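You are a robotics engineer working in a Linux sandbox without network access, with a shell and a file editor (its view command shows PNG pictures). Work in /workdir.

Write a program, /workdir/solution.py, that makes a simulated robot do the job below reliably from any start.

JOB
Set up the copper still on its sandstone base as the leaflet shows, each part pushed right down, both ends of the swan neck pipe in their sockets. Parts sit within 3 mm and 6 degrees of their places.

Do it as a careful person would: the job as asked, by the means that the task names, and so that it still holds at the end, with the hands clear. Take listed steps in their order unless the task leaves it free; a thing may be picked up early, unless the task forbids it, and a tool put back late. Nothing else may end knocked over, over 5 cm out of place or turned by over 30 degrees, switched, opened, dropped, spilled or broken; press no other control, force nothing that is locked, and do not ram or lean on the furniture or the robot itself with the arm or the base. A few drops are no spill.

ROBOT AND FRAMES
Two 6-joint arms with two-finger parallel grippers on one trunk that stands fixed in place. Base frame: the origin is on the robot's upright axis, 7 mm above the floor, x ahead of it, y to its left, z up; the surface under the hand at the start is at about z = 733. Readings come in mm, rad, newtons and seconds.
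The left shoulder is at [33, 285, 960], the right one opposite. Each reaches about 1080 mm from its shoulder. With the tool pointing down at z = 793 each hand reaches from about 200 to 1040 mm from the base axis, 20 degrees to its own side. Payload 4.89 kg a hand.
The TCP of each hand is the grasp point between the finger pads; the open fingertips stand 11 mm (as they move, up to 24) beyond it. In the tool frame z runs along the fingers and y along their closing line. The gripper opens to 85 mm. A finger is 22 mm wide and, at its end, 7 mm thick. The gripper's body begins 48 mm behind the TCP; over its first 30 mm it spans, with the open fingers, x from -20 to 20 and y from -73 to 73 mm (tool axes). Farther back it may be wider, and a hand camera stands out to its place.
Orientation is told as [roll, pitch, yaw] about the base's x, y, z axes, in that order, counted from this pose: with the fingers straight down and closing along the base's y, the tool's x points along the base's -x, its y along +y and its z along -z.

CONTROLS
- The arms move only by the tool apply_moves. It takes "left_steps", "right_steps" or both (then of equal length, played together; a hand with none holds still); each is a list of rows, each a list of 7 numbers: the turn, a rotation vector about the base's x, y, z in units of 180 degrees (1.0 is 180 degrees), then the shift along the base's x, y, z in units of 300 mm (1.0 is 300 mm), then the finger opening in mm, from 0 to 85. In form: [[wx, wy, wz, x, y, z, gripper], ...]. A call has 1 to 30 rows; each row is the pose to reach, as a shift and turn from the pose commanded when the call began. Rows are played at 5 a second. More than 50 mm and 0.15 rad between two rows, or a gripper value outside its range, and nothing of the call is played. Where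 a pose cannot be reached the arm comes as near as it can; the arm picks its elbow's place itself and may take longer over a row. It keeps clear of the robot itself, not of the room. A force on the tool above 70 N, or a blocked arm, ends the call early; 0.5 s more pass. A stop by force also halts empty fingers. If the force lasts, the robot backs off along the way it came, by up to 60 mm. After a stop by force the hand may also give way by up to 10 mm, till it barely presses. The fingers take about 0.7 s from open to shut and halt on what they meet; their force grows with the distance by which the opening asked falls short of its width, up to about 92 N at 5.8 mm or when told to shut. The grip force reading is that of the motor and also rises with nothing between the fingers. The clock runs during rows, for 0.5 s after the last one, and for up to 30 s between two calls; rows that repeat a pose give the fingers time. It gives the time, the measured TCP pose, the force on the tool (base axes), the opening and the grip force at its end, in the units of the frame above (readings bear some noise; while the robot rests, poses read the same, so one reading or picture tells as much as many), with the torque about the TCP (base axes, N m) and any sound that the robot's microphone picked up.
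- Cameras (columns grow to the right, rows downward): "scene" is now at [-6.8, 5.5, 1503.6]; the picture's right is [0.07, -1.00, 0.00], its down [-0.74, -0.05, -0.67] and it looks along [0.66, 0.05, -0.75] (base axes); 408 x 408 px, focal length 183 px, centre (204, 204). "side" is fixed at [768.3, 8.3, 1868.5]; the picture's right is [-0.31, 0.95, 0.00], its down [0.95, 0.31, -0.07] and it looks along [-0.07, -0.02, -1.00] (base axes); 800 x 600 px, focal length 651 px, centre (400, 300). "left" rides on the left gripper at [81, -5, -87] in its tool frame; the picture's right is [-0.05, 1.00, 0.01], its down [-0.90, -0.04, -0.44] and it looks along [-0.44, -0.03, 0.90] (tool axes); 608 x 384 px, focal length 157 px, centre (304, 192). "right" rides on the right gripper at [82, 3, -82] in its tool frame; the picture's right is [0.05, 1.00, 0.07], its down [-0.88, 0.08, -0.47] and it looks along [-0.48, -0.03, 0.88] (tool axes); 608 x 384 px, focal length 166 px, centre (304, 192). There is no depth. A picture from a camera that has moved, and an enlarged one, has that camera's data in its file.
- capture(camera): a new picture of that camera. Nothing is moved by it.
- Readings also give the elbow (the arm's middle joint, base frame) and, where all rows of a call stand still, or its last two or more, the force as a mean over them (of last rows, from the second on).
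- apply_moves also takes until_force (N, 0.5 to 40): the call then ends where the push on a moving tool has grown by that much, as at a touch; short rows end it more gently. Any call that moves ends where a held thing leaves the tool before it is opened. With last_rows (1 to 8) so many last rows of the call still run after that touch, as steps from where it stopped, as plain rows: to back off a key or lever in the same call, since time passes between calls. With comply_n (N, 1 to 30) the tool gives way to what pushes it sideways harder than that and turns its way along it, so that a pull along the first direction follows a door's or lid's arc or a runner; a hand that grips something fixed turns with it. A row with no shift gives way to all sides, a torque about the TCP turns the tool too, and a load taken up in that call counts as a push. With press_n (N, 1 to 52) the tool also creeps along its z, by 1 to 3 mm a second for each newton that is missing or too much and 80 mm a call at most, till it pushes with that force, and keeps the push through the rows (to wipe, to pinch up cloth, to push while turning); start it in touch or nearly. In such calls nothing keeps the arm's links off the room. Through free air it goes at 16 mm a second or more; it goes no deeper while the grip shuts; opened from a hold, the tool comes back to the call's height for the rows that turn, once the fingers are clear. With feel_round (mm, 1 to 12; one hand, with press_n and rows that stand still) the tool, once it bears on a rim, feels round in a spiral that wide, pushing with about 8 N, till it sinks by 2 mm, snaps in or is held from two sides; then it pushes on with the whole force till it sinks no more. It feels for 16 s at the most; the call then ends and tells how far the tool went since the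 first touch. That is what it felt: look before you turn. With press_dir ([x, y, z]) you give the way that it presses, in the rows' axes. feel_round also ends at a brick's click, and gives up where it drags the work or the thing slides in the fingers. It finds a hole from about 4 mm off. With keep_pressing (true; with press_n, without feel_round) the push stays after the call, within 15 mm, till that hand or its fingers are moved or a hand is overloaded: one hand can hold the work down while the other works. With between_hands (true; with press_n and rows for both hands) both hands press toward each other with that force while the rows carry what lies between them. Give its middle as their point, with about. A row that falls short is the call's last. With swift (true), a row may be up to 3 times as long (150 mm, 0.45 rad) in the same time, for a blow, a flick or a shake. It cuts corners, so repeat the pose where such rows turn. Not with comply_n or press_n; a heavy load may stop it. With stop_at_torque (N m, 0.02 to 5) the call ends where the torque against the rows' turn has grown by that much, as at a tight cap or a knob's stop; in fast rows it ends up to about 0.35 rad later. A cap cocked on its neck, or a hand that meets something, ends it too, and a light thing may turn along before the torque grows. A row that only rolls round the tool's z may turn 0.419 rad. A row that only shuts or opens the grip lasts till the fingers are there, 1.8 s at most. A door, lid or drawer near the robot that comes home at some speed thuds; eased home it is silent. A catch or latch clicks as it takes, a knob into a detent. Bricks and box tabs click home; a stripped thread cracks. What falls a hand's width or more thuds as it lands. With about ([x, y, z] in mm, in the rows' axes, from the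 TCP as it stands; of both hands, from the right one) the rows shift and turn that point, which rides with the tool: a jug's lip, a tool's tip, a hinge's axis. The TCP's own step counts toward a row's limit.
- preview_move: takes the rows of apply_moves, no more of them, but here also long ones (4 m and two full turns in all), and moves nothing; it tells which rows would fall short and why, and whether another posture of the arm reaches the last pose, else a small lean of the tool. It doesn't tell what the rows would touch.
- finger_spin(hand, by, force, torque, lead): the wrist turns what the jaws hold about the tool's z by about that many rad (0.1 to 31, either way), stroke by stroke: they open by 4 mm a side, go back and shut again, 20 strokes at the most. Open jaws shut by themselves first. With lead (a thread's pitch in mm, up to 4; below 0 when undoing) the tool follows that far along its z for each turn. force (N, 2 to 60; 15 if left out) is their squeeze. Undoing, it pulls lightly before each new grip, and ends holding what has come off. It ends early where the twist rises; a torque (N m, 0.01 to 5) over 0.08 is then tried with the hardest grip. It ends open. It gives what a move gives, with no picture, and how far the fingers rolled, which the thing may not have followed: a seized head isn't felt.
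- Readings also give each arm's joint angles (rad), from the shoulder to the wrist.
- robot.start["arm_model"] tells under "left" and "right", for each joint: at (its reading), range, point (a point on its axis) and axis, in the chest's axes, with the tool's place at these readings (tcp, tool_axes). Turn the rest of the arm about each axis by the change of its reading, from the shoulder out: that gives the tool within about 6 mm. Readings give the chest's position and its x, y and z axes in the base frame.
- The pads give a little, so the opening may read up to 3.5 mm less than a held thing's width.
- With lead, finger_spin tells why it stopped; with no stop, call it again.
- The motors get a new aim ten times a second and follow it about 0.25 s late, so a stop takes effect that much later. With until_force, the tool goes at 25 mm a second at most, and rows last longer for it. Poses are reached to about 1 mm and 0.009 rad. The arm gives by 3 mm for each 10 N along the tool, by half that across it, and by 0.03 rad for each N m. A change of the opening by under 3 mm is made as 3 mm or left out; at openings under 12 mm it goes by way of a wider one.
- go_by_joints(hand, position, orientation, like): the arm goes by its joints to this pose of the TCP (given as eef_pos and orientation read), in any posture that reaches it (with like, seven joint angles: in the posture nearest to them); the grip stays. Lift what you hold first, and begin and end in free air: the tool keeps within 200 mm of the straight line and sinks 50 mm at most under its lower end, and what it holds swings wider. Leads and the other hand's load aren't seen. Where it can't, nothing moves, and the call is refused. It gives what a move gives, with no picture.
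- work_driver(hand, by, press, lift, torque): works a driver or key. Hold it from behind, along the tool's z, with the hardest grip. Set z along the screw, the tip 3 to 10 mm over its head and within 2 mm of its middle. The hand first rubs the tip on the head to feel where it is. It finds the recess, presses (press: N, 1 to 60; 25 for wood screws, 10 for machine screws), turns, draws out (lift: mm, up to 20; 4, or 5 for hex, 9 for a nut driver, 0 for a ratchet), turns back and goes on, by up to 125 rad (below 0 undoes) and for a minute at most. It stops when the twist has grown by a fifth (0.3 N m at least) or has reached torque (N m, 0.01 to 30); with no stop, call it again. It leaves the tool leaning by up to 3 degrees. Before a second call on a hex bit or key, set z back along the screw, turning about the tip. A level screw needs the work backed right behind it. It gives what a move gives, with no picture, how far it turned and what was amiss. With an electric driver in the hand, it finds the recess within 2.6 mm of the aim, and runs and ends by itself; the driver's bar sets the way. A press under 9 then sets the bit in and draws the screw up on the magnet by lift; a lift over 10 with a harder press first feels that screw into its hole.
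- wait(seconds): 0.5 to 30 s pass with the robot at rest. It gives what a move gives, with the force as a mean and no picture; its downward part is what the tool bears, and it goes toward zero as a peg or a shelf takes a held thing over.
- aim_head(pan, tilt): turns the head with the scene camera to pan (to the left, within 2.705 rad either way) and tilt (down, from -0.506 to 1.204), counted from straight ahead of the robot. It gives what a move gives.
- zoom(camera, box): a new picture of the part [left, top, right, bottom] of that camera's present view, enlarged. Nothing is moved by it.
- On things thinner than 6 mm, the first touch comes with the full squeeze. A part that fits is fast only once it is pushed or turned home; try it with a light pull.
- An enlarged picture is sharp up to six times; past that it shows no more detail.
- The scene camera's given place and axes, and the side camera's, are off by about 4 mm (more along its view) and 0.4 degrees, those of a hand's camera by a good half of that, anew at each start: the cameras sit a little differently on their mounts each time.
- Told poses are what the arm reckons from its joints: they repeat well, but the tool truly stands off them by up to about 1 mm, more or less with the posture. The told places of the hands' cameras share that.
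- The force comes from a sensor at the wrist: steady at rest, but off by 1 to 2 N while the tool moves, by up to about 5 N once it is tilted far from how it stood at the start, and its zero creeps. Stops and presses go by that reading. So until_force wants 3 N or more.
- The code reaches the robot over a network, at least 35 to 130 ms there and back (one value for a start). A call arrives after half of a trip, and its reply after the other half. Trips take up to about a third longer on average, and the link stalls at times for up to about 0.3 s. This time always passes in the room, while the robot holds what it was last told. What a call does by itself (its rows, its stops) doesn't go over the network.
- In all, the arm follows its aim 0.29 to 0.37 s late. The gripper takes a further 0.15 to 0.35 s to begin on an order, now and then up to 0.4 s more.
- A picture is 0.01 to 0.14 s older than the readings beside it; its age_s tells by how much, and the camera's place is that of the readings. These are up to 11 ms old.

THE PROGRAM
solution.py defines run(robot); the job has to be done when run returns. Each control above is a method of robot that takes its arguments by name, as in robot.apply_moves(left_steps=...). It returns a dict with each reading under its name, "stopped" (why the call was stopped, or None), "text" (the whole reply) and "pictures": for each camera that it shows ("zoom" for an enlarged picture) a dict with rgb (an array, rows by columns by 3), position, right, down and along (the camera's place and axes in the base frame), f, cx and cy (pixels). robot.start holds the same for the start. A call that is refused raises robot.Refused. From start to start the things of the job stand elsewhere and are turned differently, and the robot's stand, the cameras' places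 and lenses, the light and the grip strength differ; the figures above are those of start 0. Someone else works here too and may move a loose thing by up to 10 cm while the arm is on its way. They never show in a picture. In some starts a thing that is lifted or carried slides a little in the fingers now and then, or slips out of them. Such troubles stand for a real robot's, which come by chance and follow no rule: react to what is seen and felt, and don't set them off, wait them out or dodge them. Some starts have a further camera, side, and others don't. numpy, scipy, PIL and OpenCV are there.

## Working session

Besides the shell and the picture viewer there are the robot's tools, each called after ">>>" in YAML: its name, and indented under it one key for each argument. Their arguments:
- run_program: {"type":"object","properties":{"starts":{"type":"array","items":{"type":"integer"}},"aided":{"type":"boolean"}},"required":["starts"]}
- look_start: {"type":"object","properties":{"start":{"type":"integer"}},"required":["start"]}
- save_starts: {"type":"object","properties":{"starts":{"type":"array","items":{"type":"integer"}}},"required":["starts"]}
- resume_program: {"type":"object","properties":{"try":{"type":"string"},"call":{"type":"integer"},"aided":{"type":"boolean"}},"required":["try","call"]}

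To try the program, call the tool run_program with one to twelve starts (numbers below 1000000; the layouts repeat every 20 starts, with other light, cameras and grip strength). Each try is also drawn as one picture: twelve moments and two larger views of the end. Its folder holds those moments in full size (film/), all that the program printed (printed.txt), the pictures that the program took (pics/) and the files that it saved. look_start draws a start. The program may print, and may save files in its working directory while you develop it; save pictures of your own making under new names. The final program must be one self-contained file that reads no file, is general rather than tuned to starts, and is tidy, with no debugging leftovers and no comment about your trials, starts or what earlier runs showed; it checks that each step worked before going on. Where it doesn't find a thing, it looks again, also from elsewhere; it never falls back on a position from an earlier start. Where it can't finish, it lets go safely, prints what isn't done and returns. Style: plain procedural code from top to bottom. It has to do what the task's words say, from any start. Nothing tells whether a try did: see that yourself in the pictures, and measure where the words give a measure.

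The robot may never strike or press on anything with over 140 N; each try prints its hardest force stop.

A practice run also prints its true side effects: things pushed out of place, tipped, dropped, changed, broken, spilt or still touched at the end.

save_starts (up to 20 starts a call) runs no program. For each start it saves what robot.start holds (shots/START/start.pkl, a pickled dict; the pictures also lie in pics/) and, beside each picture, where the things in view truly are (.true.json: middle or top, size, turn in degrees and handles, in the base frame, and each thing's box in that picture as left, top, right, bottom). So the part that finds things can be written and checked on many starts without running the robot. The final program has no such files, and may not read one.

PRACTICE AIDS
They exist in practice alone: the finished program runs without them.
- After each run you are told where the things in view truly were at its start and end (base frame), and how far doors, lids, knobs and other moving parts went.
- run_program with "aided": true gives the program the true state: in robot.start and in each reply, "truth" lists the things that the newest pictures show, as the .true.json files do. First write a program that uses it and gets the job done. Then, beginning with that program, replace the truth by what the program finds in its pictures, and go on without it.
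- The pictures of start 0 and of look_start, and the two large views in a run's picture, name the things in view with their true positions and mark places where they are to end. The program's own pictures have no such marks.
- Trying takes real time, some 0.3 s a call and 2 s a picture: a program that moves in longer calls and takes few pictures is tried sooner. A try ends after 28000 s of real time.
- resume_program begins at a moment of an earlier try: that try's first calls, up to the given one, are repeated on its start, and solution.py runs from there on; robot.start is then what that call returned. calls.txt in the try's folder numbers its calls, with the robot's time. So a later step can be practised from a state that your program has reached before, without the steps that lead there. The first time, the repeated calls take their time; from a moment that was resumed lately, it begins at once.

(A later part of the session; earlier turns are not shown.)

```bash
cd /workdir && cat src/i_job.py
```

```text
# ---------------------------------------------------------------- choosing a grip

SPINS = np.radians(range(0, 360, 15))
HOVER = 90


def seat_of(job, name):
    """Where a part is to end: in the mouths that take it, as near to its place on the base as their play allows."""
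    part, scale, things = PARTS[name], job["scale"], job["things"]
    mouths = np.array([apply(things[host][0], scale * np.array(point)) for host, point in part["mouths"].items()])
    x, y, _ = mouths[-1] - mouths[0]
    yaw = np.arctan2(y, x) if len(mouths) > 1 else yaw_of(things["base"][0]) + (part["yaw"] or 0)
    place = apply(things["base"][0], scale * np.array(part["place"]))
    off = (mouths.mean(0) - place) * [1, 1, 0]
    return make_pose(place + unit(off) * max(np.linalg.norm(off) - 0.5 * is_round(name), 0), yaw)


def off_place(job, name, pose):
    """How far, sideways, the middle of a part at this pose is from where it belongs on the base."""
    base, middle = job["things"]["base"][0], [0, 0, extent(SHAPES[name])[0][2] * job["scale"]]
    return (apply(pose, middle) - apply(base, job["scale"] * np.array(PARTS[name]["place"]))) * [1, 1, 0]


def pipe_sleeve(job):
    """The pose of the pipe's sleeve in the pipe's frame, with x along it."""
    return nudge(np.eye(4), [0, 0, 82.6 * job["scale"]], [0, 0.127, 0])


def places_in_seat(job, hand, name):
    """The poses in which a part may be put in, each with its cost."""
    return [(0, nudge(seat_of(job, name), about=[0, 0, spin])) for spin in (SPINS if is_round(name) else [0])]


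def places_aside(job, hand, name):
    """The poses in which a part may be set down, each with its cost: upright, on the way there, or just as it hangs."""
    spots = np.array([(x, y * hand["side"], job["table"]) for x in range(420, 761, 30) for y in range(-150, 451, 30)])
    free = obstacles(job, name).query(spots)[0]
    spot = spots[np.argmin(np.linalg.norm(spots - middle_of(job, name), axis=1) - 8 * np.minimum(free, 130))]
    tilts = [(0, 0)] + [(8, 17), (8, -17)] * is_round(name) + [(40, 90)] * int(tilt_of(job["things"][name][0]) > 2)
    places = [(cost, pose) for cost, tilt in tilts for pose in lying_poses(job, name, spot, tilt)]
    if name == "pipe":
        places = [(0, raised(job["things"]["holder"][0], 14 * job["scale"]))]
    if hand["holds"]:
        hanging = tool_pose(spot, 0) @ hand["load"]
        places.append((200, raised(hanging, 3 - over_table(job, name, hanging))))
    return places


def places_between(job, hand, name):
    """The poses in which a hand may hold the pipe out, with its top leaning toward the other hand."""
    middle = [480, 0, job["table"] + 330]
    leaning = [nudge(make_pose(middle, yaw), about=[hand["side"] * np.pi / 4, 0, 0]) for yaw in (0, 0.4, -0.4)]
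    return [(cost, nudge(pose, about=[0, 0, spin]) @ np.linalg.inv(pipe_sleeve(job)))
            for cost, pose in zip((0, 2, 2), leaning) for spin in (0, np.pi)]


def top_grips(job, name):
    """Yields the ways to hold a part by its sides: a cost, the tool's pose in the part's frame, and the width held."""
    tips, width = PARTS[name]["tips"] * job["scale"], PARTS[name]["width"] * job["scale"]
    spins = [(0, 0)] if is_round(name) else [(0, 0), (3 if name == "bracket" else 0, np.pi)]
    most = 0.75 + tilt_of(job["things"][name][0])
    for lean in sorted(np.arange(-2.5, 2.6, 0.25), key=abs):
        for cost, spin in spins if abs(lean) <= most else []:
            pivot = tool_pose([0, 0, tips + 9 * abs(np.cos(lean)) + 11 * abs(np.sin(lean))], spin)
            yield cost, nudge(nudge(pivot, about=[0, lean, 0]), [0, 0, 9 - finger_reach(width)]), width


def cross_grips(job, name):
    """Like top_grips, for the pipe when it lies flat: across its tube, leaving the sleeve free."""
    width = 8.8 * job["scale"]
    for lean, overlap in ((0, 6), (0.25, 3.4), (-0.25, 3.4)):
        for along in (43, -43):
            for roll, spin in ((0.5, 0), (0.5, 1), (-0.5, 0), (-0.5, 1)):
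                pivot = nudge(pipe_sleeve(job), [along, 0, 0], [roll * np.pi, 0, 0])
                pivot = nudge(nudge(pivot, about=[0, 0, spin * np.pi]), about=[0, lean, 0])
                yield 20 * abs(lean), nudge(pivot, [0, 0, overlap * job["scale"] - finger_reach(width)]), width


def peek_pose(name, tool):
    """A pose above and beside this one, from which the camera sees past the held part to its seat."""
    ahead, aside, above = (60, 35, 75) if name == "pipe" else (45, 0, PARTS[name]["depth"] + 55)
    return make_pose(turn([0, 0, yaw_of(tool)]) @ [ahead + 60 * tool[2, 0], aside, above]) @ tool


def effort(job, room, hand, tool, above, opening):
    """What it costs a hand to come to a tool pose by way of the pose above."""
    lean = np.pi - tilt_of(tool)
    cost = 5 * lean + max(strain(hand, tool), strain(hand, above)) if lean < 1.2 else np.inf
    if cost < np.inf:
        cost += crowding(job, room, hand, tool, min(opening, 85))
        cost += 0.25 * abs(posture(hand, tool)[1] - posture(hand, hand["aim"])[1])
    return cost


def best_place(job, room, hand, name, load, width, places):
    """The least cost of bringing a part so held to one of the places, and that place's number."""
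    tools = [(cost, pose @ np.linalg.inv(load)) for cost, pose in places]
    costs = [cost + effort(job, room, hand, tool, peek_pose(name, tool), width + 14) for cost, tool in tools]
    return min(costs), int(np.argmin(costs))


def best_grip(job, name, grips_for, places_for):
    """The easiest way for a free hand to take a part and bring it to a place: hand, tool pose, load and width."""
    pose, room = job["things"][name][0], obstacles(job, name)
    spins = [0] if not is_round(name) else SPINS if abs(pose[2, 2]) > 0.9 else [0, np.pi]
    least, best = np.inf, None
    for hand in job["hands"].values():
        places = places_for(job, hand, name)
        for extra, grip, width in [] if hand["holds"] else grips_for(job, name):
            tools = [nudge(pose, about=[0, 0, spin]) @ grip for spin in spins]
            costs = [effort(job, room, hand, tool, raised(tool, HOVER), width + 20) + distance(hand["aim"], tool) / 600
                     + 10 * sum(alike(tool, other) for other in hand["failed"]) for tool in tools]
            cost, load = extra + min(costs), np.linalg.inv(grip)
            if cost < least:
                cost += best_place(job, room, hand, name, load, width, places)[0]
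            if cost < least:
                least, best = cost, (hand, tools[np.argmin(costs)], load, width)
    if best is None:
        raise RuntimeError(f"no hand can take the {name} where it is to go")
    return best


def choose_place(job, hand, places_for):
    """The number of the easiest place for the held part."""
    name = hand["holds"]
    places = places_for(job, hand, name)
    cost, number = best_place(job, obstacles(job, name), hand, name, hand["load"], hand["held_width"], places)
    if cost == np.inf:
        raise RuntimeError(f"the {name} can't be put down as it is held")
    return number


# ---------------------------------------------------------------- taking and letting go

def marker_of(job, name):
    """The thing by which a part is found."""
    return "holder" if name == "pipe" and job["pipe in holder"] else name


def look_before_taking(job, hand, name):
    """Finds a part and its neighbours anew from above. Tells whether the part is there."""
    name = marker_of(job, name)
    view = look(job, hand, spots_of(job, name), 125)
    if not refind(job, view, name, 150):
        job["empty"].append(middle_of(job, name))
        del job["things"][name]
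        return False
    for other in list(job["things"]):
        loose = other not in (name, "leaflet", "pipe", *job["seated"])
        if loose and in_picture(view, project(view, spots_of(job, other))).mean() > 0.8:
            refind(job, view, other, 0)
    job["empty"].clear()
    return True


def back_off(job, hand):
    """Draws the open fingers back along their length and then upward."""
    back = nudge(hand["aim"], [0, 0, -36])
    go(job, hand, line(hand["aim"], back, 12) + line(back, raised(back, 25)))


def close_on(job, hand, name, load, width):
    """Shuts the fingers and checks that they hold the part. The hand's load is the part's pose in the tool frame."""
    set_fingers(job, hand, 0)
    if not max(width - 6, 3) < hand["width"] < width + 3:
        hand["failed"].append(hand["aim"])
        set_fingers(job, hand, min(width + 20, 85))
        back_off(job, hand)
        raise RuntimeError(f"the fingers didn't close on the {name}")
    hand.update(holds=name, load=load, held_width=width, misses=0)


def take(job, name, grips_for, places_for):
    """Picks a part up so that it can go to one of its places. Gives the hand that holds it."""
    hand, grip, load, width = best_grip(job, name, grips_for, places_for)
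    for _ in range(4):
        make_way(job, hand)
        hand["opening"] = min(width + 20, 85)
        travel(job, hand, raised(grip, HOVER))
        if not look_before_taking(job, hand, name):
            hand["failed"].append(grip)
            raise RuntimeError(f"the {name} is not where it was")
        hand, grip, load, width = best_grip(job, name, grips_for, places_for)
        if distance(hand["aim"], at_height(grip, hand["aim"][2, 3])) < 40:
            break
    else:
        raise RuntimeError(f"the {name} doesn't stay in one place")
    come_down(job, hand, at_height(grip, max(spots_of(job, name)[:, 2].max() + 24, grip[2, 3] + 20)))
    if lower(job, hand, grip[2, 3], 8, 4) and hand["tool"][2, 3] > grip[2, 3] + 3:
        hand["failed"].append(grip)
        raise RuntimeError(f"the fingers met something on their way down to the {name}")
    view = covered(job, look(job, hand, spots_of(job, name), 15), name)
    freedom = ANY_POSE if name in job["fallen"] else CLOSE_UP
    score, pose, size = track(view, SHAPES[name], job["things"][name][0], job["scale"], freedom, 2)
    if score < max(FAINT, search(view, SHAPES[name], [pose], job["scale"], 24, 1.5, freedom)[0] - 0.15):
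        raise RuntimeError(f"the {name} is not between the fingers")
    job["things"][name] = (pose, size)
    load[[0, 2], 3] = (np.linalg.inv(hand["tool"]) @ pose)[[0, 2], 3]
    close_on(job, hand, name, load, width)
    job["pipe in holder"] &= name != "pipe"
    ease(job, hand, raised(hand["aim"], 24))
    return hand


def release(job, hand):
    name = hand["holds"]
    job["things"][name] = (hand["tool"] @ hand["load"], job["things"][name][1])
    job["fallen"].add(name)
    hand["holds"] = None
    set_fingers(job, hand, hand["held_width"] + 14)
    back_off(job, hand)


def hand_over(job, giver):
    """Passes the pipe to the other hand, which takes it by its sleeve. Gives that hand."""
    make_way(job, giver)
    place = places_between(job, giver, "pipe")[choose_place(job, giver, places_between)][1]
    travel(job, giver, place @ np.linalg.inv(giver["load"]))
    check_load(job, giver, look(job, giver, held_spots(job, giver), 20))
    taker, grip, load, width = best_grip(job, "pipe", top_grips, places_in_seat)
    taker["opening"] = width + 20
    travel(job, taker, nudge(grip, [0, 0, -HOVER]))
    ease(job, taker, grip)
    close_on(job, taker, "pipe", load, width)
    release(job, giver)
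    make_way(job, taker)
    return taker


# ---------------------------------------------------------------- checking

def held_spots(job, hand):
    return apply(hand["tool"] @ hand["load"], SHAPES[hand["holds"]]["spots"] * job["scale"])


def held_across(hand):
    return abs(hand["load"][2, 1]) > 0.7


def between_pads(job, hand, pose):
    """Whether the held part, at this pose, would reach in between the finger pads."""
    x, _, z = apply(np.linalg.inv(hand["tool"]) @ pose, SHAPES[hand["holds"]]["spots"] * job["scale"]).T
    return ((abs(x) < 11) & (abs(finger_reach(hand["width"]) - 20 - z) < 20)).any()


def check_load(job, hand, view):
    """Finds how the part now lies in the fingers, in which it may have slid, swung and rolled."""
    name, tool = hand["holds"], hand["tool"]
    shape, size, pose = SHAPES[name], job["things"][name][1], tool @ hand["load"]
    edge_on = name == "pipe" and not held_across(hand)
    views = paired(job, hand, view, pose) if edge_on else [view]
    freedom = IN_HAND if edge_on and len(views) == 1 else ASKEW_IN_HAND
    near = IN_HAND if name != "pipe" else ROLLED_IN_HAND if len(views) > 1 else freedom
    slid = kept = track(views[0], shape, pose, size, near, len(views), tool)
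    rounds = [(each, [0, 0.42, 0], (0, 20), 14) for each in views]
    rounds += [(each, 0.3 * hand["load"][:3, 0], (0,), 10) for each in views[1:]]
    for each, most, depths, span in rounds + [(views[-1], [0, 0.12, 0], (0,), 6)]:
        poses = [nudge(tool, [0, 0, depth], share * np.array(most)) @ np.linalg.inv(tool) @ slid[1]
                 for depth in depths for share in np.linspace(-1, 1, 13)]
        found = search(each, shape, poses, size, span, span / 12, freedom, tool)
        if found[0] > slid[0] and between_pads(job, hand, found[1]):
            slid = found
    score, pose, _ = slid if slid[0] > kept[0] + 0.06 else kept
    if score < FAINT:
        raise RuntimeError(f"the {name} doesn't show in the fingers")
    hand["load"], job["things"][name] = np.linalg.inv(tool) @ pose, (pose, size)


def check_base(job, hand):
    """Finds the base anew, and what the hand holds. Gives the view."""
    points = np.r_[spots_of(job, "base"), held_spots(job, hand)] if hand["holds"] else spots_of(job, "base")
    for margin, span in ((20, 0), (130, 150)):
        view = look(job, hand, points, margin)
        if hand["holds"]:
            check_load(job, hand, view)
        if refind(job, view, "base", span):
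            return view
    raise RuntimeError("the base is not where it was")


def check_seated(job, hand, view, name):
    """Whether a hand's view shows a part in its seat. Notes that, and just where it is."""
    shape, seat, scale = SHAPES[name], seat_of(job, name), job["scale"]
    view, pose = covered(job, view, name), at_height(job["things"][name][0], seat[2, 3])
    view = paired(job, hand, view, pose)[0] if name == "pipe" else view
    score, pose, _ = best_of([track(view, shape, pose, scale, IN_SEAT, 1.5),
                              search(view, shape, [pose, seat], scale, 5, 1, IN_SEAT)])
    if score > FAINT and distance(pose, seat) < 4 and tilt_of(pose) < 0.09:
        job["things"][name] = (pose, scale)
        job["seated"].add(name)
    else:
        job["seated"].discard(name)
    return name in job["seated"]


def inspect(job, hand):
    """Looks at the topmost part on each side of the still, and on down as long as they are out of their seats."""
    for stack in (("dome", "column", "pot", "stove", "burner"), ("cooler", "bracket", "flask")):
        for name in stack:
            tool = viewpoint(job, hand, middle_of(job, name), 120) if name in job["seated"] else None
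            if tool is not None:
                travel(job, hand, tool)
                check_base(job, hand)
                if check_seated(job, hand, look(job, hand, spots_of(job, name), 20), name):
                    break


# ---------------------------------------------------------------- putting a part in

def push_home(job, hand, goal):
    """Lowers the held part gently, feels its way in, and then pushes it. Gives how far it stays over its goal."""
    height = goal[2, 3]
    lower(job, hand, height - 8, 4, 1.5)
    if hand["tool"][2, 3] > height + 2:
        feel_in(job, hand)
    for force in (15, 30) if hand["tool"][2, 3] < height + PARTS[hand["holds"]]["depth"] - 3 else ():
        if not lower(job, hand, height - 6 - 0.6 * force, force, 2):
            raise RuntimeError(f"the {hand['holds']} met nothing in its seat")
        if hand["tool"][2, 3] < height + 1.5:
            break
    return hand["tool"][2, 3] - height


def centre(job, hand):
    """Slides the held part within the play of its seat, and of those below it, to its place."""
    name, base = hand["holds"], job["things"]["base"][0]
    shift = TOWARD_POST.get(name, 0) * base[:3, 1] - off_place(job, name, hand["tool"] @ hand["load"])
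    if name != "bracket" and np.linalg.norm(shift) > 0.5:
        ease(job, hand, raised(make_pose(shift) @ hand["aim"], 0.3), 0.7)


def insert(job, hand):
    """Brings the held part to its seat and pushes it right down."""
    name = hand["holds"]
    entry = PARTS[name]["depth"] * job["scale"] + 12
    number = choose_place(job, hand, places_in_seat)

    def goal():
        return places_in_seat(job, hand, name)[number][1] @ np.linalg.inv(hand["load"])

    travel(job, hand, peek_pose(name, goal()))
    view = check_base(job, hand)
    for host in PARTS[name]["mouths"]:
        if host != "base" and not check_seated(job, hand, view, host):
            raise RuntimeError(f"the {host} doesn't show in its seat")
    come_down(job, hand, raised(goal(), entry))
    check_load(job, hand, look(job, hand, held_spots(job, hand), 15))
    ease(job, hand, raised(goal(), entry - 6))
    high = push_home(job, hand, goal())
    if high > 2.8:
        ease(job, hand, raised(hand["aim"], entry), 5)
        raise RuntimeError(f"the {name} stops {high:.0f} mm short of its seat")
    centre(job, hand)


def set_down(job, hand):
    """Sets the held part down on a free spot of the table, or the pipe in its holder."""
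    name = hand["holds"]
    cost, place = places_aside(job, hand, name)[choose_place(job, hand, places_aside)]
    travel(job, hand, raised(place, 40) @ np.linalg.inv(hand["load"]))
    try:
        check_load(job, hand, look(job, hand, held_spots(job, hand), 15))
    except RuntimeError as trouble:
        print(f"Trouble: {trouble}.")
    goal = place @ np.linalg.inv(hand["load"])
    come_down(job, hand, raised(goal, 25))
    if name == "pipe" and cost == 0:
        job["pipe in holder"] = push_home(job, hand, goal) < 4
    else:
        lower(job, hand, goal[2, 3] - 20, 5, 3)
    release(job, hand)


# ---------------------------------------------------------------- the job

def loaded_hand(job):
    """The hand that still has a part between its fingers, if any. After a slip, the still is looked over."""
    for hand in job["hands"].values():
        name = hand["holds"]
        if name:
            set_fingers(job, hand, 0)
            if hand["width"] > 3:
                return hand
            hand["holds"], seat = None, seat_of(job, name)
            job["fallen"].add(name)
            job["things"][name] = (seat, job["scale"])
            if distance(at_height(hand["tool"] @ hand["load"], seat[2, 3]), seat) > 20:
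                del job["things"][name]
            make_way(job, hand)
            inspect(job, hand)
    return None


def fetch(job, name):
    """Takes a part from wherever it now is, and stands it up first if it has fallen over. Gives the hand."""
    marker = marker_of(job, name)
    if marker not in job["things"] and survey(job, head_view(job, head_picture(job)), [marker]):
        job["empty"].clear()
        raise RuntimeError(f"the {marker} is nowhere to be seen")
    if name == "pipe" and tilt_of(job["things"][name][0]) > 0.8:
        return take(job, name, cross_grips, places_between)
    for _ in range(3):
        if name != "pipe" and tilt_of(job["things"][name][0]) > 0.45:
            set_down(job, take(job, name, top_grips, places_aside))
    return take(job, name, top_grips, places_in_seat)


def install(job, name):
    """One attempt to put a part in its seat."""
    hand = loaded_hand(job)
    if hand and (hand["holds"] != name or hand["misses"] >= 3):
        set_down(job, hand)
    if not hand or not hand["holds"]:
        hand = fetch(job, name)
    hand["misses"] += 1
    if held_across(hand):
        hand = hand_over(job, hand)
    insert(job, hand)
    release(job, hand)
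    if not check_seated(job, hand, look(job, hand, spots_of(job, name), 20), name):
        raise RuntimeError(f"the {name} doesn't sit right")
    off = np.linalg.norm(off_place(job, name, job["things"][name][0]))
    if off > 2.5 and job["attempts"][name] <= 3:
        job["seated"].discard(name)
        raise RuntimeError(f"the {name} sits {off:.1f} mm off its place")


def assemble(job):
    """Puts in the first part that is missing, again and again."""
    while job["seated"] != set(PARTS):
        name = next(name for name in PARTS if name not in job["seated"])
        job["attempts"][name] += 1
        if job["attempts"][name] > 12:
            raise RuntimeError(f"the {name} won't go in")
        try:
            install(job, name)
        except RuntimeError as trouble:
            print(f"Trouble: {trouble}.")


def clear_hands(job):
    hand = loaded_hand(job)
    if hand:
        set_down(job, hand)
    make_way(job, None)


def begin(robot):
    """All that the program knows, in one dict; things maps a name to a pose and a scale."""
    job = {"robot": robot, "hands": {"left": {"side": 1}, "right": {"side": -1}}, "things": {}, "seated": set(),
           "fallen": set(), "table": 740.0, "scale": 1.0, "pipe in holder": True, "empty": [],
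           "attempts": dict.fromkeys(PARTS, 0)}
    note(job, robot.start)
    for name, hand in job["hands"].items():
        lens = make_view(robot.start["pictures"][name])
        hand.update(name=name, aim=hand["tool"], opening=85, holds=None, failed=[], lens=lens,
                    mount=np.linalg.inv(hand["tool"]) @ lens["pose"])
    robot.aim_head(pan=0.0, tilt=0.82)
    job["head"] = make_view(robot.capture(camera="scene")["pictures"]["scene"])
    return job


def run(robot):
    job = begin(robot)
    for stages in ((learn_scene, assemble), (clear_hands,)):
        try:
            for stage in stages:
                stage(job)
        except (RuntimeError, robot.Refused) as trouble:
            print(f"Stopped: {trouble}.")
    missing = [name for name in PARTS if name not in job["seated"]]
    print("Not done: " + ", ".join(missing) if missing else "The still is set up.")
```

```bash
cd /workdir && cat src/b_mesh.py src/c_shapes.py src/d_fit.py src/e_find.py src/f_room.py
```

```text
# ---------------------------------------------------------------- shapes

def loft(rings):
    """Triangles that join a row of closed rings of points."""
    a, d = rings[:-1], rings[1:]
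    b, c = np.roll(a, -1, axis=1), np.roll(d, -1, axis=1)
    return np.concatenate([np.stack([a, b, c], 2), np.stack([a, c, d], 2)]).reshape(-1, 3, 3)


def lathe(profile, x=0.0, y=0.0, sides=36):
    """A round body from (radius, height) pairs: out along the foot, up the outside, down the inside."""
    a = np.arange(sides) * 2 * np.pi / sides
    return loft(np.array([np.c_[x + r * np.cos(a), y + r * np.sin(a), np.full(sides, z)] for r, z in profile]))


def block(profile, x=0.0, y=0.0):
    """A square body from (half length, half width, height) rows, ordered as for lathe."""
    return loft(np.array([[(x + a, y - b, z), (x + a, y + b, z), (x - a, y + b, z), (x - a, y - b, z)]
                          for a, b, z in profile], float))


def box(x, y, half_x, half_y, low, high):
    return block([(0, 0, low), (half_x, half_y, low), (half_x, half_y, high), (0, 0, high)], x, y)


def tube(path, radius, sides=16):
    """A closed tube along (x, z) points."""
    path = np.insert(np.array(path, float), 1, 0, axis=1)
    runs = unit(np.diff(path, axis=0))
    ways = unit(np.r_[runs[:1], runs] + np.r_[runs, runs[-1:]])
    a = np.arange(sides)[:, None] * 2 * np.pi / sides
    rings = [p + radius * (np.cos(a) * [0, 1, 0] + np.sin(a) * np.cross(w, [0, 1, 0])) for p, w in zip(path, ways)]
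    return loft(np.array([path[0] + 0 * a] + rings + [path[-1] + 0 * a]))


def scatter(faces, weights, count):
    """Points spread over the triangles by their weights, and the triangle of each."""
    total = np.cumsum(weights)
    index = np.searchsorted(total, (np.arange(count) + 0.5) * total[-1] / count)
    return np.einsum("nc,nck->nk", np.random.default_rng(0).dirichlet([1, 1, 1], count), faces[index]), index


def make_shape(*pieces):
    """Joins (colour, triangles) pieces and lists their ridges, each with the normals of its two faces."""
    faces, colours, ends, normals = [], [], [], []
    for colour, triangles in pieces:
        cross = np.cross(triangles[:, 1] - triangles[:, 0], triangles[:, 2] - triangles[:, 0])
        real = np.linalg.norm(cross, axis=1) > 1e-6
        faces.append(triangles[real])
        colours += [colour] * int(real.sum())
        seen = {}
        for corners, normal in zip(triangles[real].round(6).tolist(), unit(cross[real])):
            for a, b in zip(corners, corners[1:] + corners[:1]):
                other = seen.pop((*b, *a), None)
                if other is None:
                    seen[(*a, *b)] = normal
                elif np.cross(normal, other) @ unit(np.subtract(b, a)) > 0.004:
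                    ends.append((a, b))
                    normals.append((normal, other))
    faces, normals = np.concatenate(faces), np.array(normals)
    areas = np.linalg.norm(np.cross(faces[:, 1] - faces[:, 0], faces[:, 2] - faces[:, 0]), axis=1) / 2
    return {"faces": faces, "colours": np.array(colours), "ends": np.array(ends), "normals": normals,
            "sharp": (normals[:, 0] * normals[:, 1]).sum(1) < 0.73,
            "spots": scatter(faces, areas, int(min(areas.sum() / 14, 5000)))[0]}


def ring(inner, outer, low, high, x=0.0, y=0.0):
    return lathe([(inner, low), (outer, low), (outer, high), (inner, high), (inner, low)], x, y)


def bend(x, z, radius, start, end):
    return [(x + radius * np.cos(a), z + radius * np.sin(a)) for a in np.radians(np.linspace(start, end, 6))]


SHAPES = {
    "base": make_shape(
        ("stone", box(0, 0, 135, 74.8, 0, 18.4)),
        ("brass", ring(20.8, 25.3, 20, 26, x=-70)),
        ("brass", ring(22.8, 25.2, 20, 26, x=75)),
        ("iron", block([(0, 0, 20), (8.8, 8.8, 20), (8.8, 8.8, 87.7), (5.8, 5.8, 87.7), (5.8, 5.8, 118),
                        (0, 0, 118)], 75, 48))),
    "burner": make_shape(
        ("brass", lathe([(0, 1), (19, 1), (19, 22.2), (7, 27), (6, 33.2), (3, 33.2), (3, 40.2), (0, 40.2)]))),
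    "stove": make_shape(("iron", lathe([(27.3, 0.3), (29.8, 0.3), (29.8, 56.2), (28, 56.2), (27.3, 0.3)]))),
    "pot": make_shape(
        ("copper", lathe([(0, 0), (26.3, 0), (26.3, 6), (30.5, 6), (33, 8), (37.5, 14), (41, 22), (42, 27),
                          (40.7, 33), (37.2, 40), (30.5, 47), (24.5, 52.2), (24.5, 73.8), (22.2, 73.8),
                          (22.2, 8), (0, 8)]))),
    "column": make_shape(
        ("brass", lathe([(0, 0), (20.6, 0), (20.6, 9), (24.6, 9), (24.6, 39.9), (22.4, 39.9), (21.5, 12),
                          (18, 3), (0, 3)]))),
    "dome": make_shape(
        ("copper", lathe([(0, 0), (20.6, 0), (20.6, 9), (25.3, 9), (27.3, 13), (28.5, 17), (29.1, 21), (29, 25),
                          (28.3, 29), (26.1, 33), (22.6, 37), (16.5, 41), (8.8, 46), (8.5, 58.1), (6.7, 58.1),
                          (5.3, 46), (0, 46)]))),
    "flask": make_shape(
        ("blue", lathe([(0, 1), (21, 1), (21, 36.3), (11, 48), (11, 60.2), (7.8, 60.2), (7.8, 4), (0, 4)]))),
    "bracket": make_shape(
        ("iron", ring(18.8, 27.1, 0, 7.1, x=-48)),
        ("iron", block([(6.5, 6.5, 0), (10.9, 10.9, 0), (10.9, 10.9, 23.6), (6.5, 6.5, 23.6), (6.5, 6.5, 0)])),
        ("iron", box(-16.5, 0, 5.6, 7, 0, 7.1))),
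    "cooler": make_shape(
        ("copper", lathe([(0, 0), (18, 0), (18, 10.3), (26, 10.3), (26, 72), (23, 75), (8.5, 75), (8.5, 87),
                          (6.7, 87), (5.3, 75), (0, 75)])),
        ("brass", ring(25, 26.7, 17, 20)),
        ("brass", ring(25, 26.7, 64.6, 67.4))),
    "pipe": make_shape(
        ("copper", tube([(-72.5, 52)] + bend(-61.2, 79, 11.3, 180, 82.7) + bend(61.2, 63.4, 11.3, 82.7, 0)
                        + [(72.5, 0)], 4.4)),
        ("sleeve", tube([(-26.5, 86), (26.9, 79.2)], 8))),
    "holder": make_shape(
        ("wood", box(0, 0, 95, 30, 0, 12)),
        ("wood", box(-72.5, 0, 13.5, 13.5, 12, 78)),
        ("wood", box(72.5, 0, 13.5, 13.5, 12, 26))),
    "leaflet": make_shape(
        ("paper", block([(0, 0, 0), (212, 97, 0), (212, 1, 269), (0, 0, 269)]))),
}


# The parts in the leaflet's order. Each has its place on the base, its yaw against the base (None if it is round),
# how deep it goes in, how high over its foot the fingertips end, its width there, the tilts (degrees) at which
# it may lie when it has fallen over, and the mouths that take it (each a thing and a point of that).
FIELDS = ("place", "yaw", "depth", "tips", "width", "tilts", "mouths")
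PARTS = {name: dict(zip(FIELDS, values)) for name, *values in (
    ("burner", (-70, 0, 20), None, 6, 10, 38, (90, 130), {"base": (-70, 0, 26)}),
    ("stove", (-70, 0, 20), None, 24, 29, 60, (90,), {"base": (-70, 0, 26)}),
    ("pot", (-70, 0, 69.3), None, 6, 55, 49, (70, 90, 110, 180), {"stove": (0, 0, 56)}),
    ("column", (-70, 0, 134.3), None, 9, 15, 49, (90, 180), {"pot": (0, 0, 74)}),
    ("dome", (-70, 0, 165.3), None, 9, 8, 58, (70, 90, 110, 125), {"column": (0, 0, 40)}),
    ("flask", (75, 0, 20), None, 6, 17, 42, (90,), {"base": (75, 0, 26)}),
    ("bracket", (75, 48, 88), np.pi / 2, 30, 4, 22, (90, 195), {"base": (75, 48, 118)}),
    ("cooler", (75, 0, 84.4), None, 10, 43, 52, (90,), {"bracket": (-48, 0, 7)}),
    ("pipe", (2.5, 0, 160), 0.0, 12, 65, 16, (87, -87), {"dome": (0, 0, 58), "cooler": (0, 0, 87)}),
)}

# The bracket sags away from its post and takes the pipe along, so the upper parts are left this far toward the post.
TOWARD_POST = {"pot": 0.4, "column": 0.7, "dome": 1.0, "cooler": 0.8, "pipe": 1.2}

# ---------------------------------------------------------------- outlines and their fit to edges

def project(view, points):
    local = (points - view["pose"][:3, 3]) @ view["pose"][:3, :3]
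    return view["centre"] + view["f"] * local[..., :2] / np.maximum(local[..., 2:], 1.0)


def in_picture(view, pixels, margin=2):
    return ((pixels > margin) & (pixels < np.array(view["rgb"].shape[1::-1]) - 1 - margin)).all(-1)


def sample(image, pixels):
    pixels = pixels.astype(np.float32)
    return cv2.remap(image, pixels[..., 0], pixels[..., 1], cv2.INTER_LINEAR, borderMode=cv2.BORDER_REPLICATE)


def hidden(points, faces, eye, slack=1.5):
    """Which points lie more than slack behind one of the triangles, as seen from eye."""
    corners = faces - eye
    corners = corners[np.linalg.det(corners) < -1e-3]
    rays = (points - eye).astype(np.float32)
    mix = np.linalg.inv(corners).astype(np.float32)
    a, b, c = (mix[:, :, k] @ rays.T for k in range(3))
    behind = a + b + c > 1 + slack / np.linalg.norm(rays, axis=1)
    return (behind & (a > 0) & (b > 0) & (c > 0)).any(0)


def outline(shape, eye, count):
    """Evenly spread points, with their directions, on the edges that show from eye (in the shape's frame)."""
    ends = shape["ends"]
    facing = np.einsum("efk,ek->ef", shape["normals"], eye - ends[:, 0]) > 0
    ends = ends[(facing[:, 0] != facing[:, 1]) | (facing[:, 0] & shape["sharp"])]
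    lengths = np.linalg.norm(unit(ends[:, 1] - eye) - unit(ends[:, 0] - eye), axis=1)
    total = np.cumsum(lengths)
    marks = (np.arange(count) + 0.5) * total[-1] / count
    index = np.searchsorted(total, marks)
    runs = ends[index, 1] - ends[index, 0]
    points = ends[index, 1] - runs * ((total[index] - marks) / lengths[index])[:, None]
    shown = ~hidden(points, shape["faces"], eye)
    return points[shown], unit(runs[shown])


def outline_in_view(view, shape, pose, scale, count):
    """The outline's points in the base frame, their pixels and their normals in the picture."""
    eye = view["pose"][:3, 3]
    points, ways = outline(shape, apply(np.linalg.inv(pose), eye) / scale, count)
    points, ways = apply(pose, points * scale), ways @ pose[:3, :3].T
    pixels = project(view, points)
    across = unit(project(view, points + 0.1 * ways) - pixels)[:, ::-1] * [1, -1]
    shown = in_picture(view, pixels) & ~hidden(points, view["cover"], eye)
    return points[shown], pixels[shown], across[shown]


def nearest_edges(view, pixels, across, reach):
    """For each pixel, the offset along its normal to the likeliest edge within reach, and that edge's strength."""
    steps = np.arange(-np.ceil(2.5 * reach) - 2, np.ceil(2.5 * reach) + 2.1, 0.5)
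    lines = pixels[:, None] + steps[:, None] * across[:, None]
    along = (across[:, ::-1] * [1, -1])[:, None]
    profile = np.mean([sample(view["smooth"], lines + k * along) for k in (-1.5, 0, 1.5)], axis=0)
    slope = np.linalg.norm(profile[:, 2:] - profile[:, :-2], axis=2)
    before, here, after = slope[:, :-2], slope[:, 1:-1], slope[:, 2:]
    offsets = steps[2:-2] + 0.25 * (after - before) / np.maximum(2 * here - before - after, 1e-6)
    peaks = here * ((here >= before) & (here > after) & (here > view["grain"]))
    best = (np.arange(len(pixels)), np.argmax(peaks ** 0.7 * np.exp(-0.5 * (offsets / reach) ** 2), axis=1))
    return np.where(peaks[best] > 0, offsets[best], 0), peaks[best]


def edge_equations(view, shape, pose, scale, reach_mm, count):
    """Outline points, how their offsets (mm) grow with their motion, the offsets, and weights."""
    points, pixels, across = outline_in_view(view, shape, pose, scale, count)
    if len(points) < 10:
        return np.zeros((0, 3)), np.zeros((0, 3)), np.zeros(0), np.zeros(0)
    local = (points - view["pose"][:3, 3]) @ view["pose"][:3, :3]
    pixel_mm = local[:, 2] / view["f"]
    reach = np.clip(reach_mm / np.median(pixel_mm), 1.0, 16.0)
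    offsets, strength = nearest_edges(view, pixels, across, reach)
    gradient = np.c_[across, -(across * local[:, :2]).sum(1) / local[:, 2]] @ view["pose"][:3, :3].T
    weights = strength / (strength + view["grain"]) / (1 + (offsets / reach) ** 2) ** 2 / (reach * pixel_mm) ** 2
    return points, gradient, offsets * pixel_mm, weights


def motion_rows(pose, points, gradient):
    """How the offsets change as the points shift along, turn about and grow from the axes of pose."""
    points, gradient = apply(np.linalg.inv(pose), points), gradient @ pose[:3, :3]
    return np.c_[gradient, np.cross(points, gradient), (points * gradient).sum(1)]


def fit(views, shape, pose, scale, freedom, reach_mm, frame=None):
    """Draws a pose and scale onto the nearest edges of the views, and shifts each view as far as its play allows.

    freedom tells how far they may be off: along and about the axes of frame (else the shape's own), and in scale.
    """
    frame = pose if frame is None else frame
    in_frame = np.linalg.inv(frame) @ pose
    stiffness = 1 / (np.r_[freedom, np.repeat([view["play"] for view in views], 3)] + 1e-6) ** 2
    gone = np.zeros(len(stiffness))
    for reach in list(np.geomspace(max(reach_mm, 0.6), 0.5, 7)) + [0.4]:
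        matrix, pull = np.diag(stiffness), -stiffness * gone
        for view, own in zip(views, np.eye(len(views))):
            points, gradient, offsets, weights = edge_equations(view, shape, frame @ in_frame, scale, reach, 300)
            rows = np.c_[motion_rows(frame, points, gradient), np.kron(own, -gradient)]
            matrix += rows.T @ (rows * weights[:, None])
            pull += rows.T @ (weights * offsets)
        step = np.linalg.solve(matrix, pull)
        gone += step
        frame, scale = nudge(frame, step[:3], step[3:6]), scale * (1 + step[6])
        for view, shift in zip(views, step[7:].reshape(-1, 3)):
            view["pose"] = make_pose(shift) @ view["pose"]
    return frame @ in_frame, scale

# ---------------------------------------------------------------- finding things in a picture

# Hue (degrees), saturation, and brightness as a share of the table's: each from, to.
COLOURS = {
    "stone": (5, 44, 0.33, 0.70, 0.85, 99), "wood": (12, 44, 0.33, 0.74, 0.45, 2.2),
    "paper": (-40, 100, -1, 0.38, 1.05, 99), "copper": (-10, 33, 0.57, 2, 0.15, 99),
    "brass": (28, 72, 0.50, 2, 0.20, 99), "blue": (203, 245, 0.44, 2, 0.15, 2.5),
    "iron": (-99, 999, -1, 2, -1, 0.42), "sleeve": (0, 45, 0.20, 0.72, 0.20, 1.0),
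}

# How far a pose may be off, as fit takes it.
STANDING = (20, 20, 0, 0, 0, 0.3, 0.003)
ANY_SIZE = (30, 30, 0, 0, 0, 0.3, 0.05)
CLOSE_UP = (2, 2, 0, 0, 0, 0.03, 0.01)
IN_SEAT = (3, 3, 0.3, 0.02, 0.02, 0.03, 0)
IN_HAND = (8, 0.5, 8, 0, 0.2, 0.003, 0)
ROLLED_IN_HAND = (0.05, 0.5, 0.05, 0.05, 0.0005, 0.04, 0)
ASKEW_IN_HAND = (8, 1, 8, 0.05, 0.2, 0.04, 0)
HEAD_ASKEW = (20, 20, 8, 0.004, 0.004, 0.007, 0)
SHIFTED = (5, 5, 0, 0, 0, 0, 0)
ANY_POSE = (20, 20, 20, 0.1, 0.1, 0.1, 0)

# Matches that need no second thought, that count in a search, that count where the thing was if it shows nowhere
# else, and that confirm a pose already known.
SURE, LIKELY, DIM, FAINT = 0.8, 0.6, 0.4, 0.33
SIZES = (0.93, 1.0, 1.07)


def make_view(picture):
    """A picture with its camera's pose and the maps that searches and fits work on."""
    pose = make_pose(picture["position"])
    pose[:3, :3] = Rotation.from_matrix(np.c_[picture["right"], picture["down"], picture["along"]]).as_matrix()
    smooth = cv2.GaussianBlur(picture["rgb"].astype(np.float32), (0, 0), 0.7)
    gx, gy = cv2.Sobel(smooth, -1, 1, 0) / 8, cv2.Sobel(smooth, -1, 0, 1) / 8
    xx, yy, xy = (gx * gx).sum(2), (gy * gy).sum(2), (gx * gy).sum(2)
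    grain = max(1.5, 1.5 * float(np.sqrt(np.median(xx + yy))))
    hue, saturation, value = cv2.split(cv2.cvtColor(smooth, cv2.COLOR_RGB2HSV))
    least = grain * np.clip(0.7 + value / 30, 0, 2.5)
    edges = np.dstack([xx - yy, 2 * xy]) / (xx + yy + least ** 2)[..., None]
    table = ((abs(hue - 160) < 85) | (saturation < 0.15)) & (value > 50)
    light = min(np.median(value[table]), 150) if table.mean() > 0.05 else 90
    hsv = np.dstack([(hue + 60) % 360 - 60, saturation, value / light])
    return {"rgb": picture["rgb"], "pose": pose, "f": picture["f"], "smooth": smooth, "grain": grain,
            "centre": np.array([picture["cx"], picture["cy"]]) - 0.5, "edges": edges, "hsv": hsv,
            "table": table.astype(np.float32), "cover": np.zeros((0, 3, 3)), "partners": [], "play": 0}


def likeness(hsv, colour, slack=0.5):
    """From 0 to 1, how well each pixel has one of the COLOURS."""
    low, high = np.array(COLOURS[colour], np.float32).reshape(3, 2).T
    like = np.clip(slack + np.minimum(hsv - low, high - hsv) / np.float32([8, 0.1, 0.15]), 0, 1).prod(-1)
    glint = (colour in ("copper", "brass")) & (hsv[..., 2] > 1.6) & (hsv[..., 0] < 75)
    return np.maximum(like, np.float32(0.6) * glint)


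def extent(shape):
    """The middle of a shape and half its size along its axes."""
    low, high = shape["faces"].min((0, 1)), shape["faces"].max((0, 1))
    return (low + high) / 2, (high - low) / 2


def agreement(edges, pixels, across):
    """From -1 to 1, how well the picture's edges at these pixels lie at right angles to across."""
    found = sample(edges, pixels)
    return found[..., 0] * (across[:, 0] ** 2 - across[:, 1] ** 2) + found[..., 1] * 2 * across.prod(1)


def match(view, shape, pose, scale):
    """From 0 to 1, how well the picture shows this shape at this pose, by its edges and its colours."""
    _, pixels, across = outline_in_view(view, shape, pose, scale, 300)
    if len(pixels) < 25:
        return 0.0
    near = pixels + np.array([-1, 0, 1])[:, None, None] * across
    edges = np.clip((agreement(view["edges"], near, across).max(0) - 0.25) / 0.45, 0, 1).mean()
    eye, faces = view["pose"][:3, 3], apply(pose, shape["faces"] * scale)
    spots, index = scatter(faces, np.maximum(-np.linalg.det(faces - eye), 0), 150)
    pixels = project(view, spots)
    shown = in_picture(view, pixels) & ~hidden(spots, np.r_[faces, view["cover"]], eye)
    if not shown.any():
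        return 0.0
    hsv = view["hsv"][tuple(pixels[shown, ::-1].round().astype(int).T)]
    wanted = shape["colours"][index][shown]
    share = sum(likeness(hsv[wanted == colour], colour, 1.5).sum() for colour in set(wanted)) / len(wanted)
    return float(edges * min(1.0, 0.35 + share))


def bare_share(view, shape, pose, scale):
    """How much of a shape's outline is in the picture and hidden by nothing else."""
    whole = outline(shape, apply(np.linalg.inv(pose), view["pose"][:3, 3]) / scale, 160)[0]
    return len(outline_in_view(view, shape, pose, scale, 160)[0]) / len(whole)


def best_of(findings):
    return max(findings, key=lambda finding: finding[0], default=(0.0, None, None))


def track(view, shape, pose, scale, freedom, reach_mm, frame=None):
    """Fits a pose that is nearly right to a view and its partners. Gives a finding: match, pose and scale."""
    views = [dict(each) for each in (view, *view["partners"])]
    pose, scale = fit(views, shape, pose, scale, freedom, reach_mm, frame)
    return np.mean([match(each, shape, pose, scale) for each in views]), pose, scale


def search(view, shape, poses, scale, span, step, freedom, tool=None):
    """Tries the poses, shifted by up to span over the table or between a tool's fingers, and fits the best few."""
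    marks = np.arange(-np.ceil(span / step), np.ceil(span / step) + 1) * step
    axes = np.eye(3)[:2] if tool is None else tool[:3, [0, 2]].T
    shifts = np.stack(np.meshgrid(marks, marks), -1).reshape(-1, 2) @ axes
    depth = max(apply(np.linalg.inv(view["pose"]) @ poses[0], extent(shape)[0] * scale)[2], 50)
    edges = cv2.GaussianBlur(view["edges"], (0, 0), max(0.6 * step * view["f"] / depth, 0.5))
    tried = []
    for pose in poses:
        points, _, across = outline_in_view(view, shape, pose, scale, 160)
        if len(points) >= 15:
            pixels = project(view, points + shifts[:, None])
            scores = (agreement(edges, pixels, across) * in_picture(view, pixels)).sum(1) / (len(points) + 20)
            tried.append((-scores.max(), len(tried), make_pose(shifts[scores.argmax()]) @ pose))
    return best_of(track(view, shape, pose, scale, freedom, step, tool) for _, _, pose in sorted(tried)[:6])


def colour_spots(view, colour, middle, span, radius, count):
    """The likeliest places, level with middle and within span of it, of a patch of colour with this radius."""
    step = max(radius / 6, 3.0)
    marks = np.arange(-span - 2 * radius, span + 2 * radius, step)
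    places = middle + np.stack(np.meshgrid(marks, marks, [0.0]), -1)[:, :, 0]
    pixels = project(view, places)
    free = np.ones(view["rgb"].shape[:2], np.uint8)
    for corners in np.clip(project(view, view["cover"]), -9999, 9999).astype(np.int32):
        cv2.fillConvexPoly(free, corners, 0)
    patch = sample(likeness(view["hsv"], colour) * free, pixels) * in_picture(view, pixels)
    patch = cv2.GaussianBlur(patch, (0, 0), 0.8 * radius / step) * (radius / step) ** 2 / 4
    xx, yy, xy = (cv2.Sobel(patch, -1, *order) for order in ((2, 0), (0, 2), (1, 1)))
    blob = -(xx + yy) / 2 - np.hypot((xx - yy) / 2, xy)
    peaks = (blob == cv2.dilate(blob, np.ones((7, 7)))) & (blob > 0.03)
    peaks &= np.linalg.norm(places - middle, axis=-1) <= span
    on_table = cv2.GaussianBlur(sample(view["table"], pixels) * in_picture(view, pixels), (0, 0), 1.5 * radius / step)
    return places[peaks][np.argsort(-(blob * (0.02 + on_table ** 2))[peaks])[:count]]


def find(view, shape, poses, scale, span, freedom, count=8, taken=()):
    """Looks for a shape in any of these poses, with its middle within span of the first one's and off those taken."""
    middle, half = (scale * value for value in extent(shape))
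    radius = np.sqrt(np.prod(np.sort(half)[1:]))
    best = best_of([])
    for spot in colour_spots(view, shape["colours"][0], apply(poses[0], middle), span, radius, count):
        there = [make_pose((spot - apply(pose, middle)) * [1, 1, 0]) @ pose for pose in poses]
        score, pose, size = search(view, shape, there, scale, 0.7 * half.max(), half.max() / 16, freedom)
        if score > best[0] and all(np.linalg.norm(apply(pose, middle) - other) > 25 for other in taken):
            best = best_of([best, (score * min(1, 0.3 + bare_share(view, shape, pose, size)), pose, size)])
        if best[0] > SURE:
            break
    return best


# ---------------------------------------------------------------- reach and room

def finger_reach(opening):
    """How far the fingertips stand beyond the TCP."""
    return 24.5 - 13.5 * (max(opening, 0) / 85) ** 2.4


def shoulder_of(hand):
    return np.array([60.0, 420.0 * hand["side"], 960.0])


def posture(hand, tool):
    """At a tool pose: how far the arm is stretched, its wrist's roll, and balls (x, y, z, radius) along its links."""
    shoulder, flange = shoulder_of(hand), apply(tool, [0, 0, -242])
    x, y, _ = flange - shoulder
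    heading = np.arctan2(y, x) + hand["side"] * np.arcsin(134 / max(np.hypot(x, y), 134))
    left = np.array([-np.sin(heading), np.cos(heading), 0.0])
    outward, link = hand["side"] * left, unit(np.cross(tool[:3, 2], left))
    wrist = flange - 100 * link + 127 * outward
    stretch, way = np.linalg.norm(wrist - shoulder), unit(wrist - shoulder)
    along = min((425 ** 2 - 392 ** 2 + stretch ** 2) / (2 * stretch), 425)
    elbow = shoulder + along * way + np.sqrt(425 ** 2 - along ** 2) * np.cross(way, left)
    links = [(shoulder - 138 * outward, elbow - 138 * outward, 62, 7), (elbow, wrist, 50, 9),
             (wrist + 30 * outward, wrist - 127 * outward, 45, 5), (flange - 130 * link, flange, 43, 5)]
    balls = np.concatenate([np.linspace([*a, radius], [*b, radius], count) for a, b, radius, count in links])
    return stretch, np.arctan2(-link @ tool[:3, 1], -link @ tool[:3, 0]), balls


def strain(hand, tool):
    """Zero where the arm is at ease at a tool pose, growing toward its limits, and infinite past them."""
    stretch, roll, _ = posture(hand, tool)
    if not 190 < stretch < 808 or abs(roll) > 2.93:
        return np.inf
    return (max(stretch - 750, 280 - stretch, 0) / 45) ** 2 + (max(abs(roll) - 2.3, 0) / 0.6) ** 2


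def robot_balls(hand, tool, opening):
    """Balls that fill the fingers, the gripper, its camera and the arm."""
    tip, pad, knuckle = finger_reach(opening), opening / 2, 19 + 0.42 * opening
    finger = np.array([(x, pad + 4, tip - z, 4.5) for x in (-7, 0, 7) for z in (4.5, 13, 22)]
                      + [(0, pad + 7, tip - 33, 11), (0, pad + 12, tip - 47, 16), (0, knuckle, -58, 20),
                         (0, knuckle, -80, 21), (0, 14, -70, 22)])
    body = [(0, 0, -110, 45), (0, 0, -150, 45), (0, 0, -195, 45), (86, 0, -98, 33), (58, 0, -120, 28)]
    balls = np.r_[finger, finger * [1, -1, 1, 1], body]
    return np.r_[np.c_[apply(tool, balls[:, :3]), balls[:, 3]], posture(hand, tool)[2]]


def spots_of(job, name):
    pose, scale = job["things"][name]
    return apply(pose, SHAPES[name]["spots"] * scale)


def obstacles(job, without):
    return cKDTree(np.concatenate([np.zeros((1, 3))] + [spots_of(job, n) for n in job["things"] if n != without]))


def gaps(job, room, balls):
    """The room between each ball and the nearest obstacle or the table."""
    nearest = room.query(balls[:, :3], distance_upper_bound=140)[0]
    return np.minimum(nearest, balls[:, 2] - job["table"]) - balls[:, 3]


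def crowding(job, room, hand, tool, opening):
    """Near zero where the arm can come straight down to a tool pose with room to spare, infinite where it can't."""
    balls = robot_balls(hand, tool, opening)
    free = np.min([gaps(job, room, balls + [0, 0, height, 0]) for height in (0, 25, 60)], axis=0)
    if (free < 0.15 * balls[:, 3]).any():
        return np.inf
    return (np.exp(-free / (3 + 0.3 * balls[:, 3])) * np.minimum(balls[:, 3] / 5, 4)).sum()


def clear_height(job, room, hand, tool):
    """The lowest height of the TCP, from that of the tool pose up, at which the arm and its load are well clear."""
    balls = robot_balls(hand, tool, max(hand["width"], hand["opening"]))
    if hand["holds"]:
        load = apply(tool @ hand["load"], SHAPES[hand["holds"]]["spots"][::10] * job["scale"])
        balls = np.r_[balls, np.c_[load, np.full(len(load), 3)]]
    for lift in range(300, -1, -15):
        if gaps(job, room, balls + [0, 0, lift, 0]).min() < 26:
            return tool[2, 3] + lift + 15
    return tool[2, 3]


def line(start, goal, step=45, spin=0.0, timing=1.0):
    """Poses that lead straight from start to goal. Of the turn, spin is made about the upright; timing delays it."""
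    rest = turn_between(start, make_pose([0, 0, 0], -spin) @ goal)
    fine = np.linspace(0, 1, 400)
    gone, turned = (fine, fine ** timing) if timing >= 1 else (fine ** (1 / timing), fine)
    rows = np.cumsum(np.maximum(np.diff(gone, prepend=0) * (distance(start, goal) + 1e-6) / step,
                                np.diff(turned, prepend=0) * (abs(spin) + np.linalg.norm(rest)) / 0.14))
    poses = []
    for mark in np.linspace(0, rows[-1], int(np.ceil(rows[-1])) + 1)[1:]:
        share = np.interp(mark, rows, turned)
        pose = make_pose(start[:3, 3] + np.interp(mark, rows, gone) * (goal - start)[:3, 3], share * spin)
        pose[:3, :3] = pose[:3, :3] @ turn(share * rest) @ start[:3, :3]
        poses.append(pose)
    return poses


def route(job, hand, goal):
    """Poses that lead over all obstacles to goal, or as low over it as is clear, turning as the wrist allows."""
    start = hand["aim"]
    spin = wrap(yaw_of(goal) - yaw_of(start))
    spin += 2 * np.pi * round((posture(hand, goal)[1] - posture(hand, start)[1] - spin) / (2 * np.pi))
    ways = [[start] + line(start, goal, 45, spin, timing) for timing in (1, 4, 0.25)]
    way = min(ways, key=lambda poses: max(790, *(posture(hand, pose)[0] for pose in poses)))
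    room = obstacles(job, hand["holds"])
    heights = np.array([clear_height(job, room, hand, pose) for pose in way])
    end = at_height(goal, heights[-1])
    heights = np.max([heights, np.r_[heights[1:], 0], np.r_[0, heights[:-1]]], axis=0)
    heights = np.minimum(np.maximum.accumulate(heights), np.maximum.accumulate(heights[::-1])[::-1])
    corners = [start] + [at_height(pose, height) for pose, height in zip(way, heights)] + [end]
    return [pose for a, b in zip(corners, corners[1:]) if not np.allclose(a, b) for pose in line(a, b, 49)] or [end]
```

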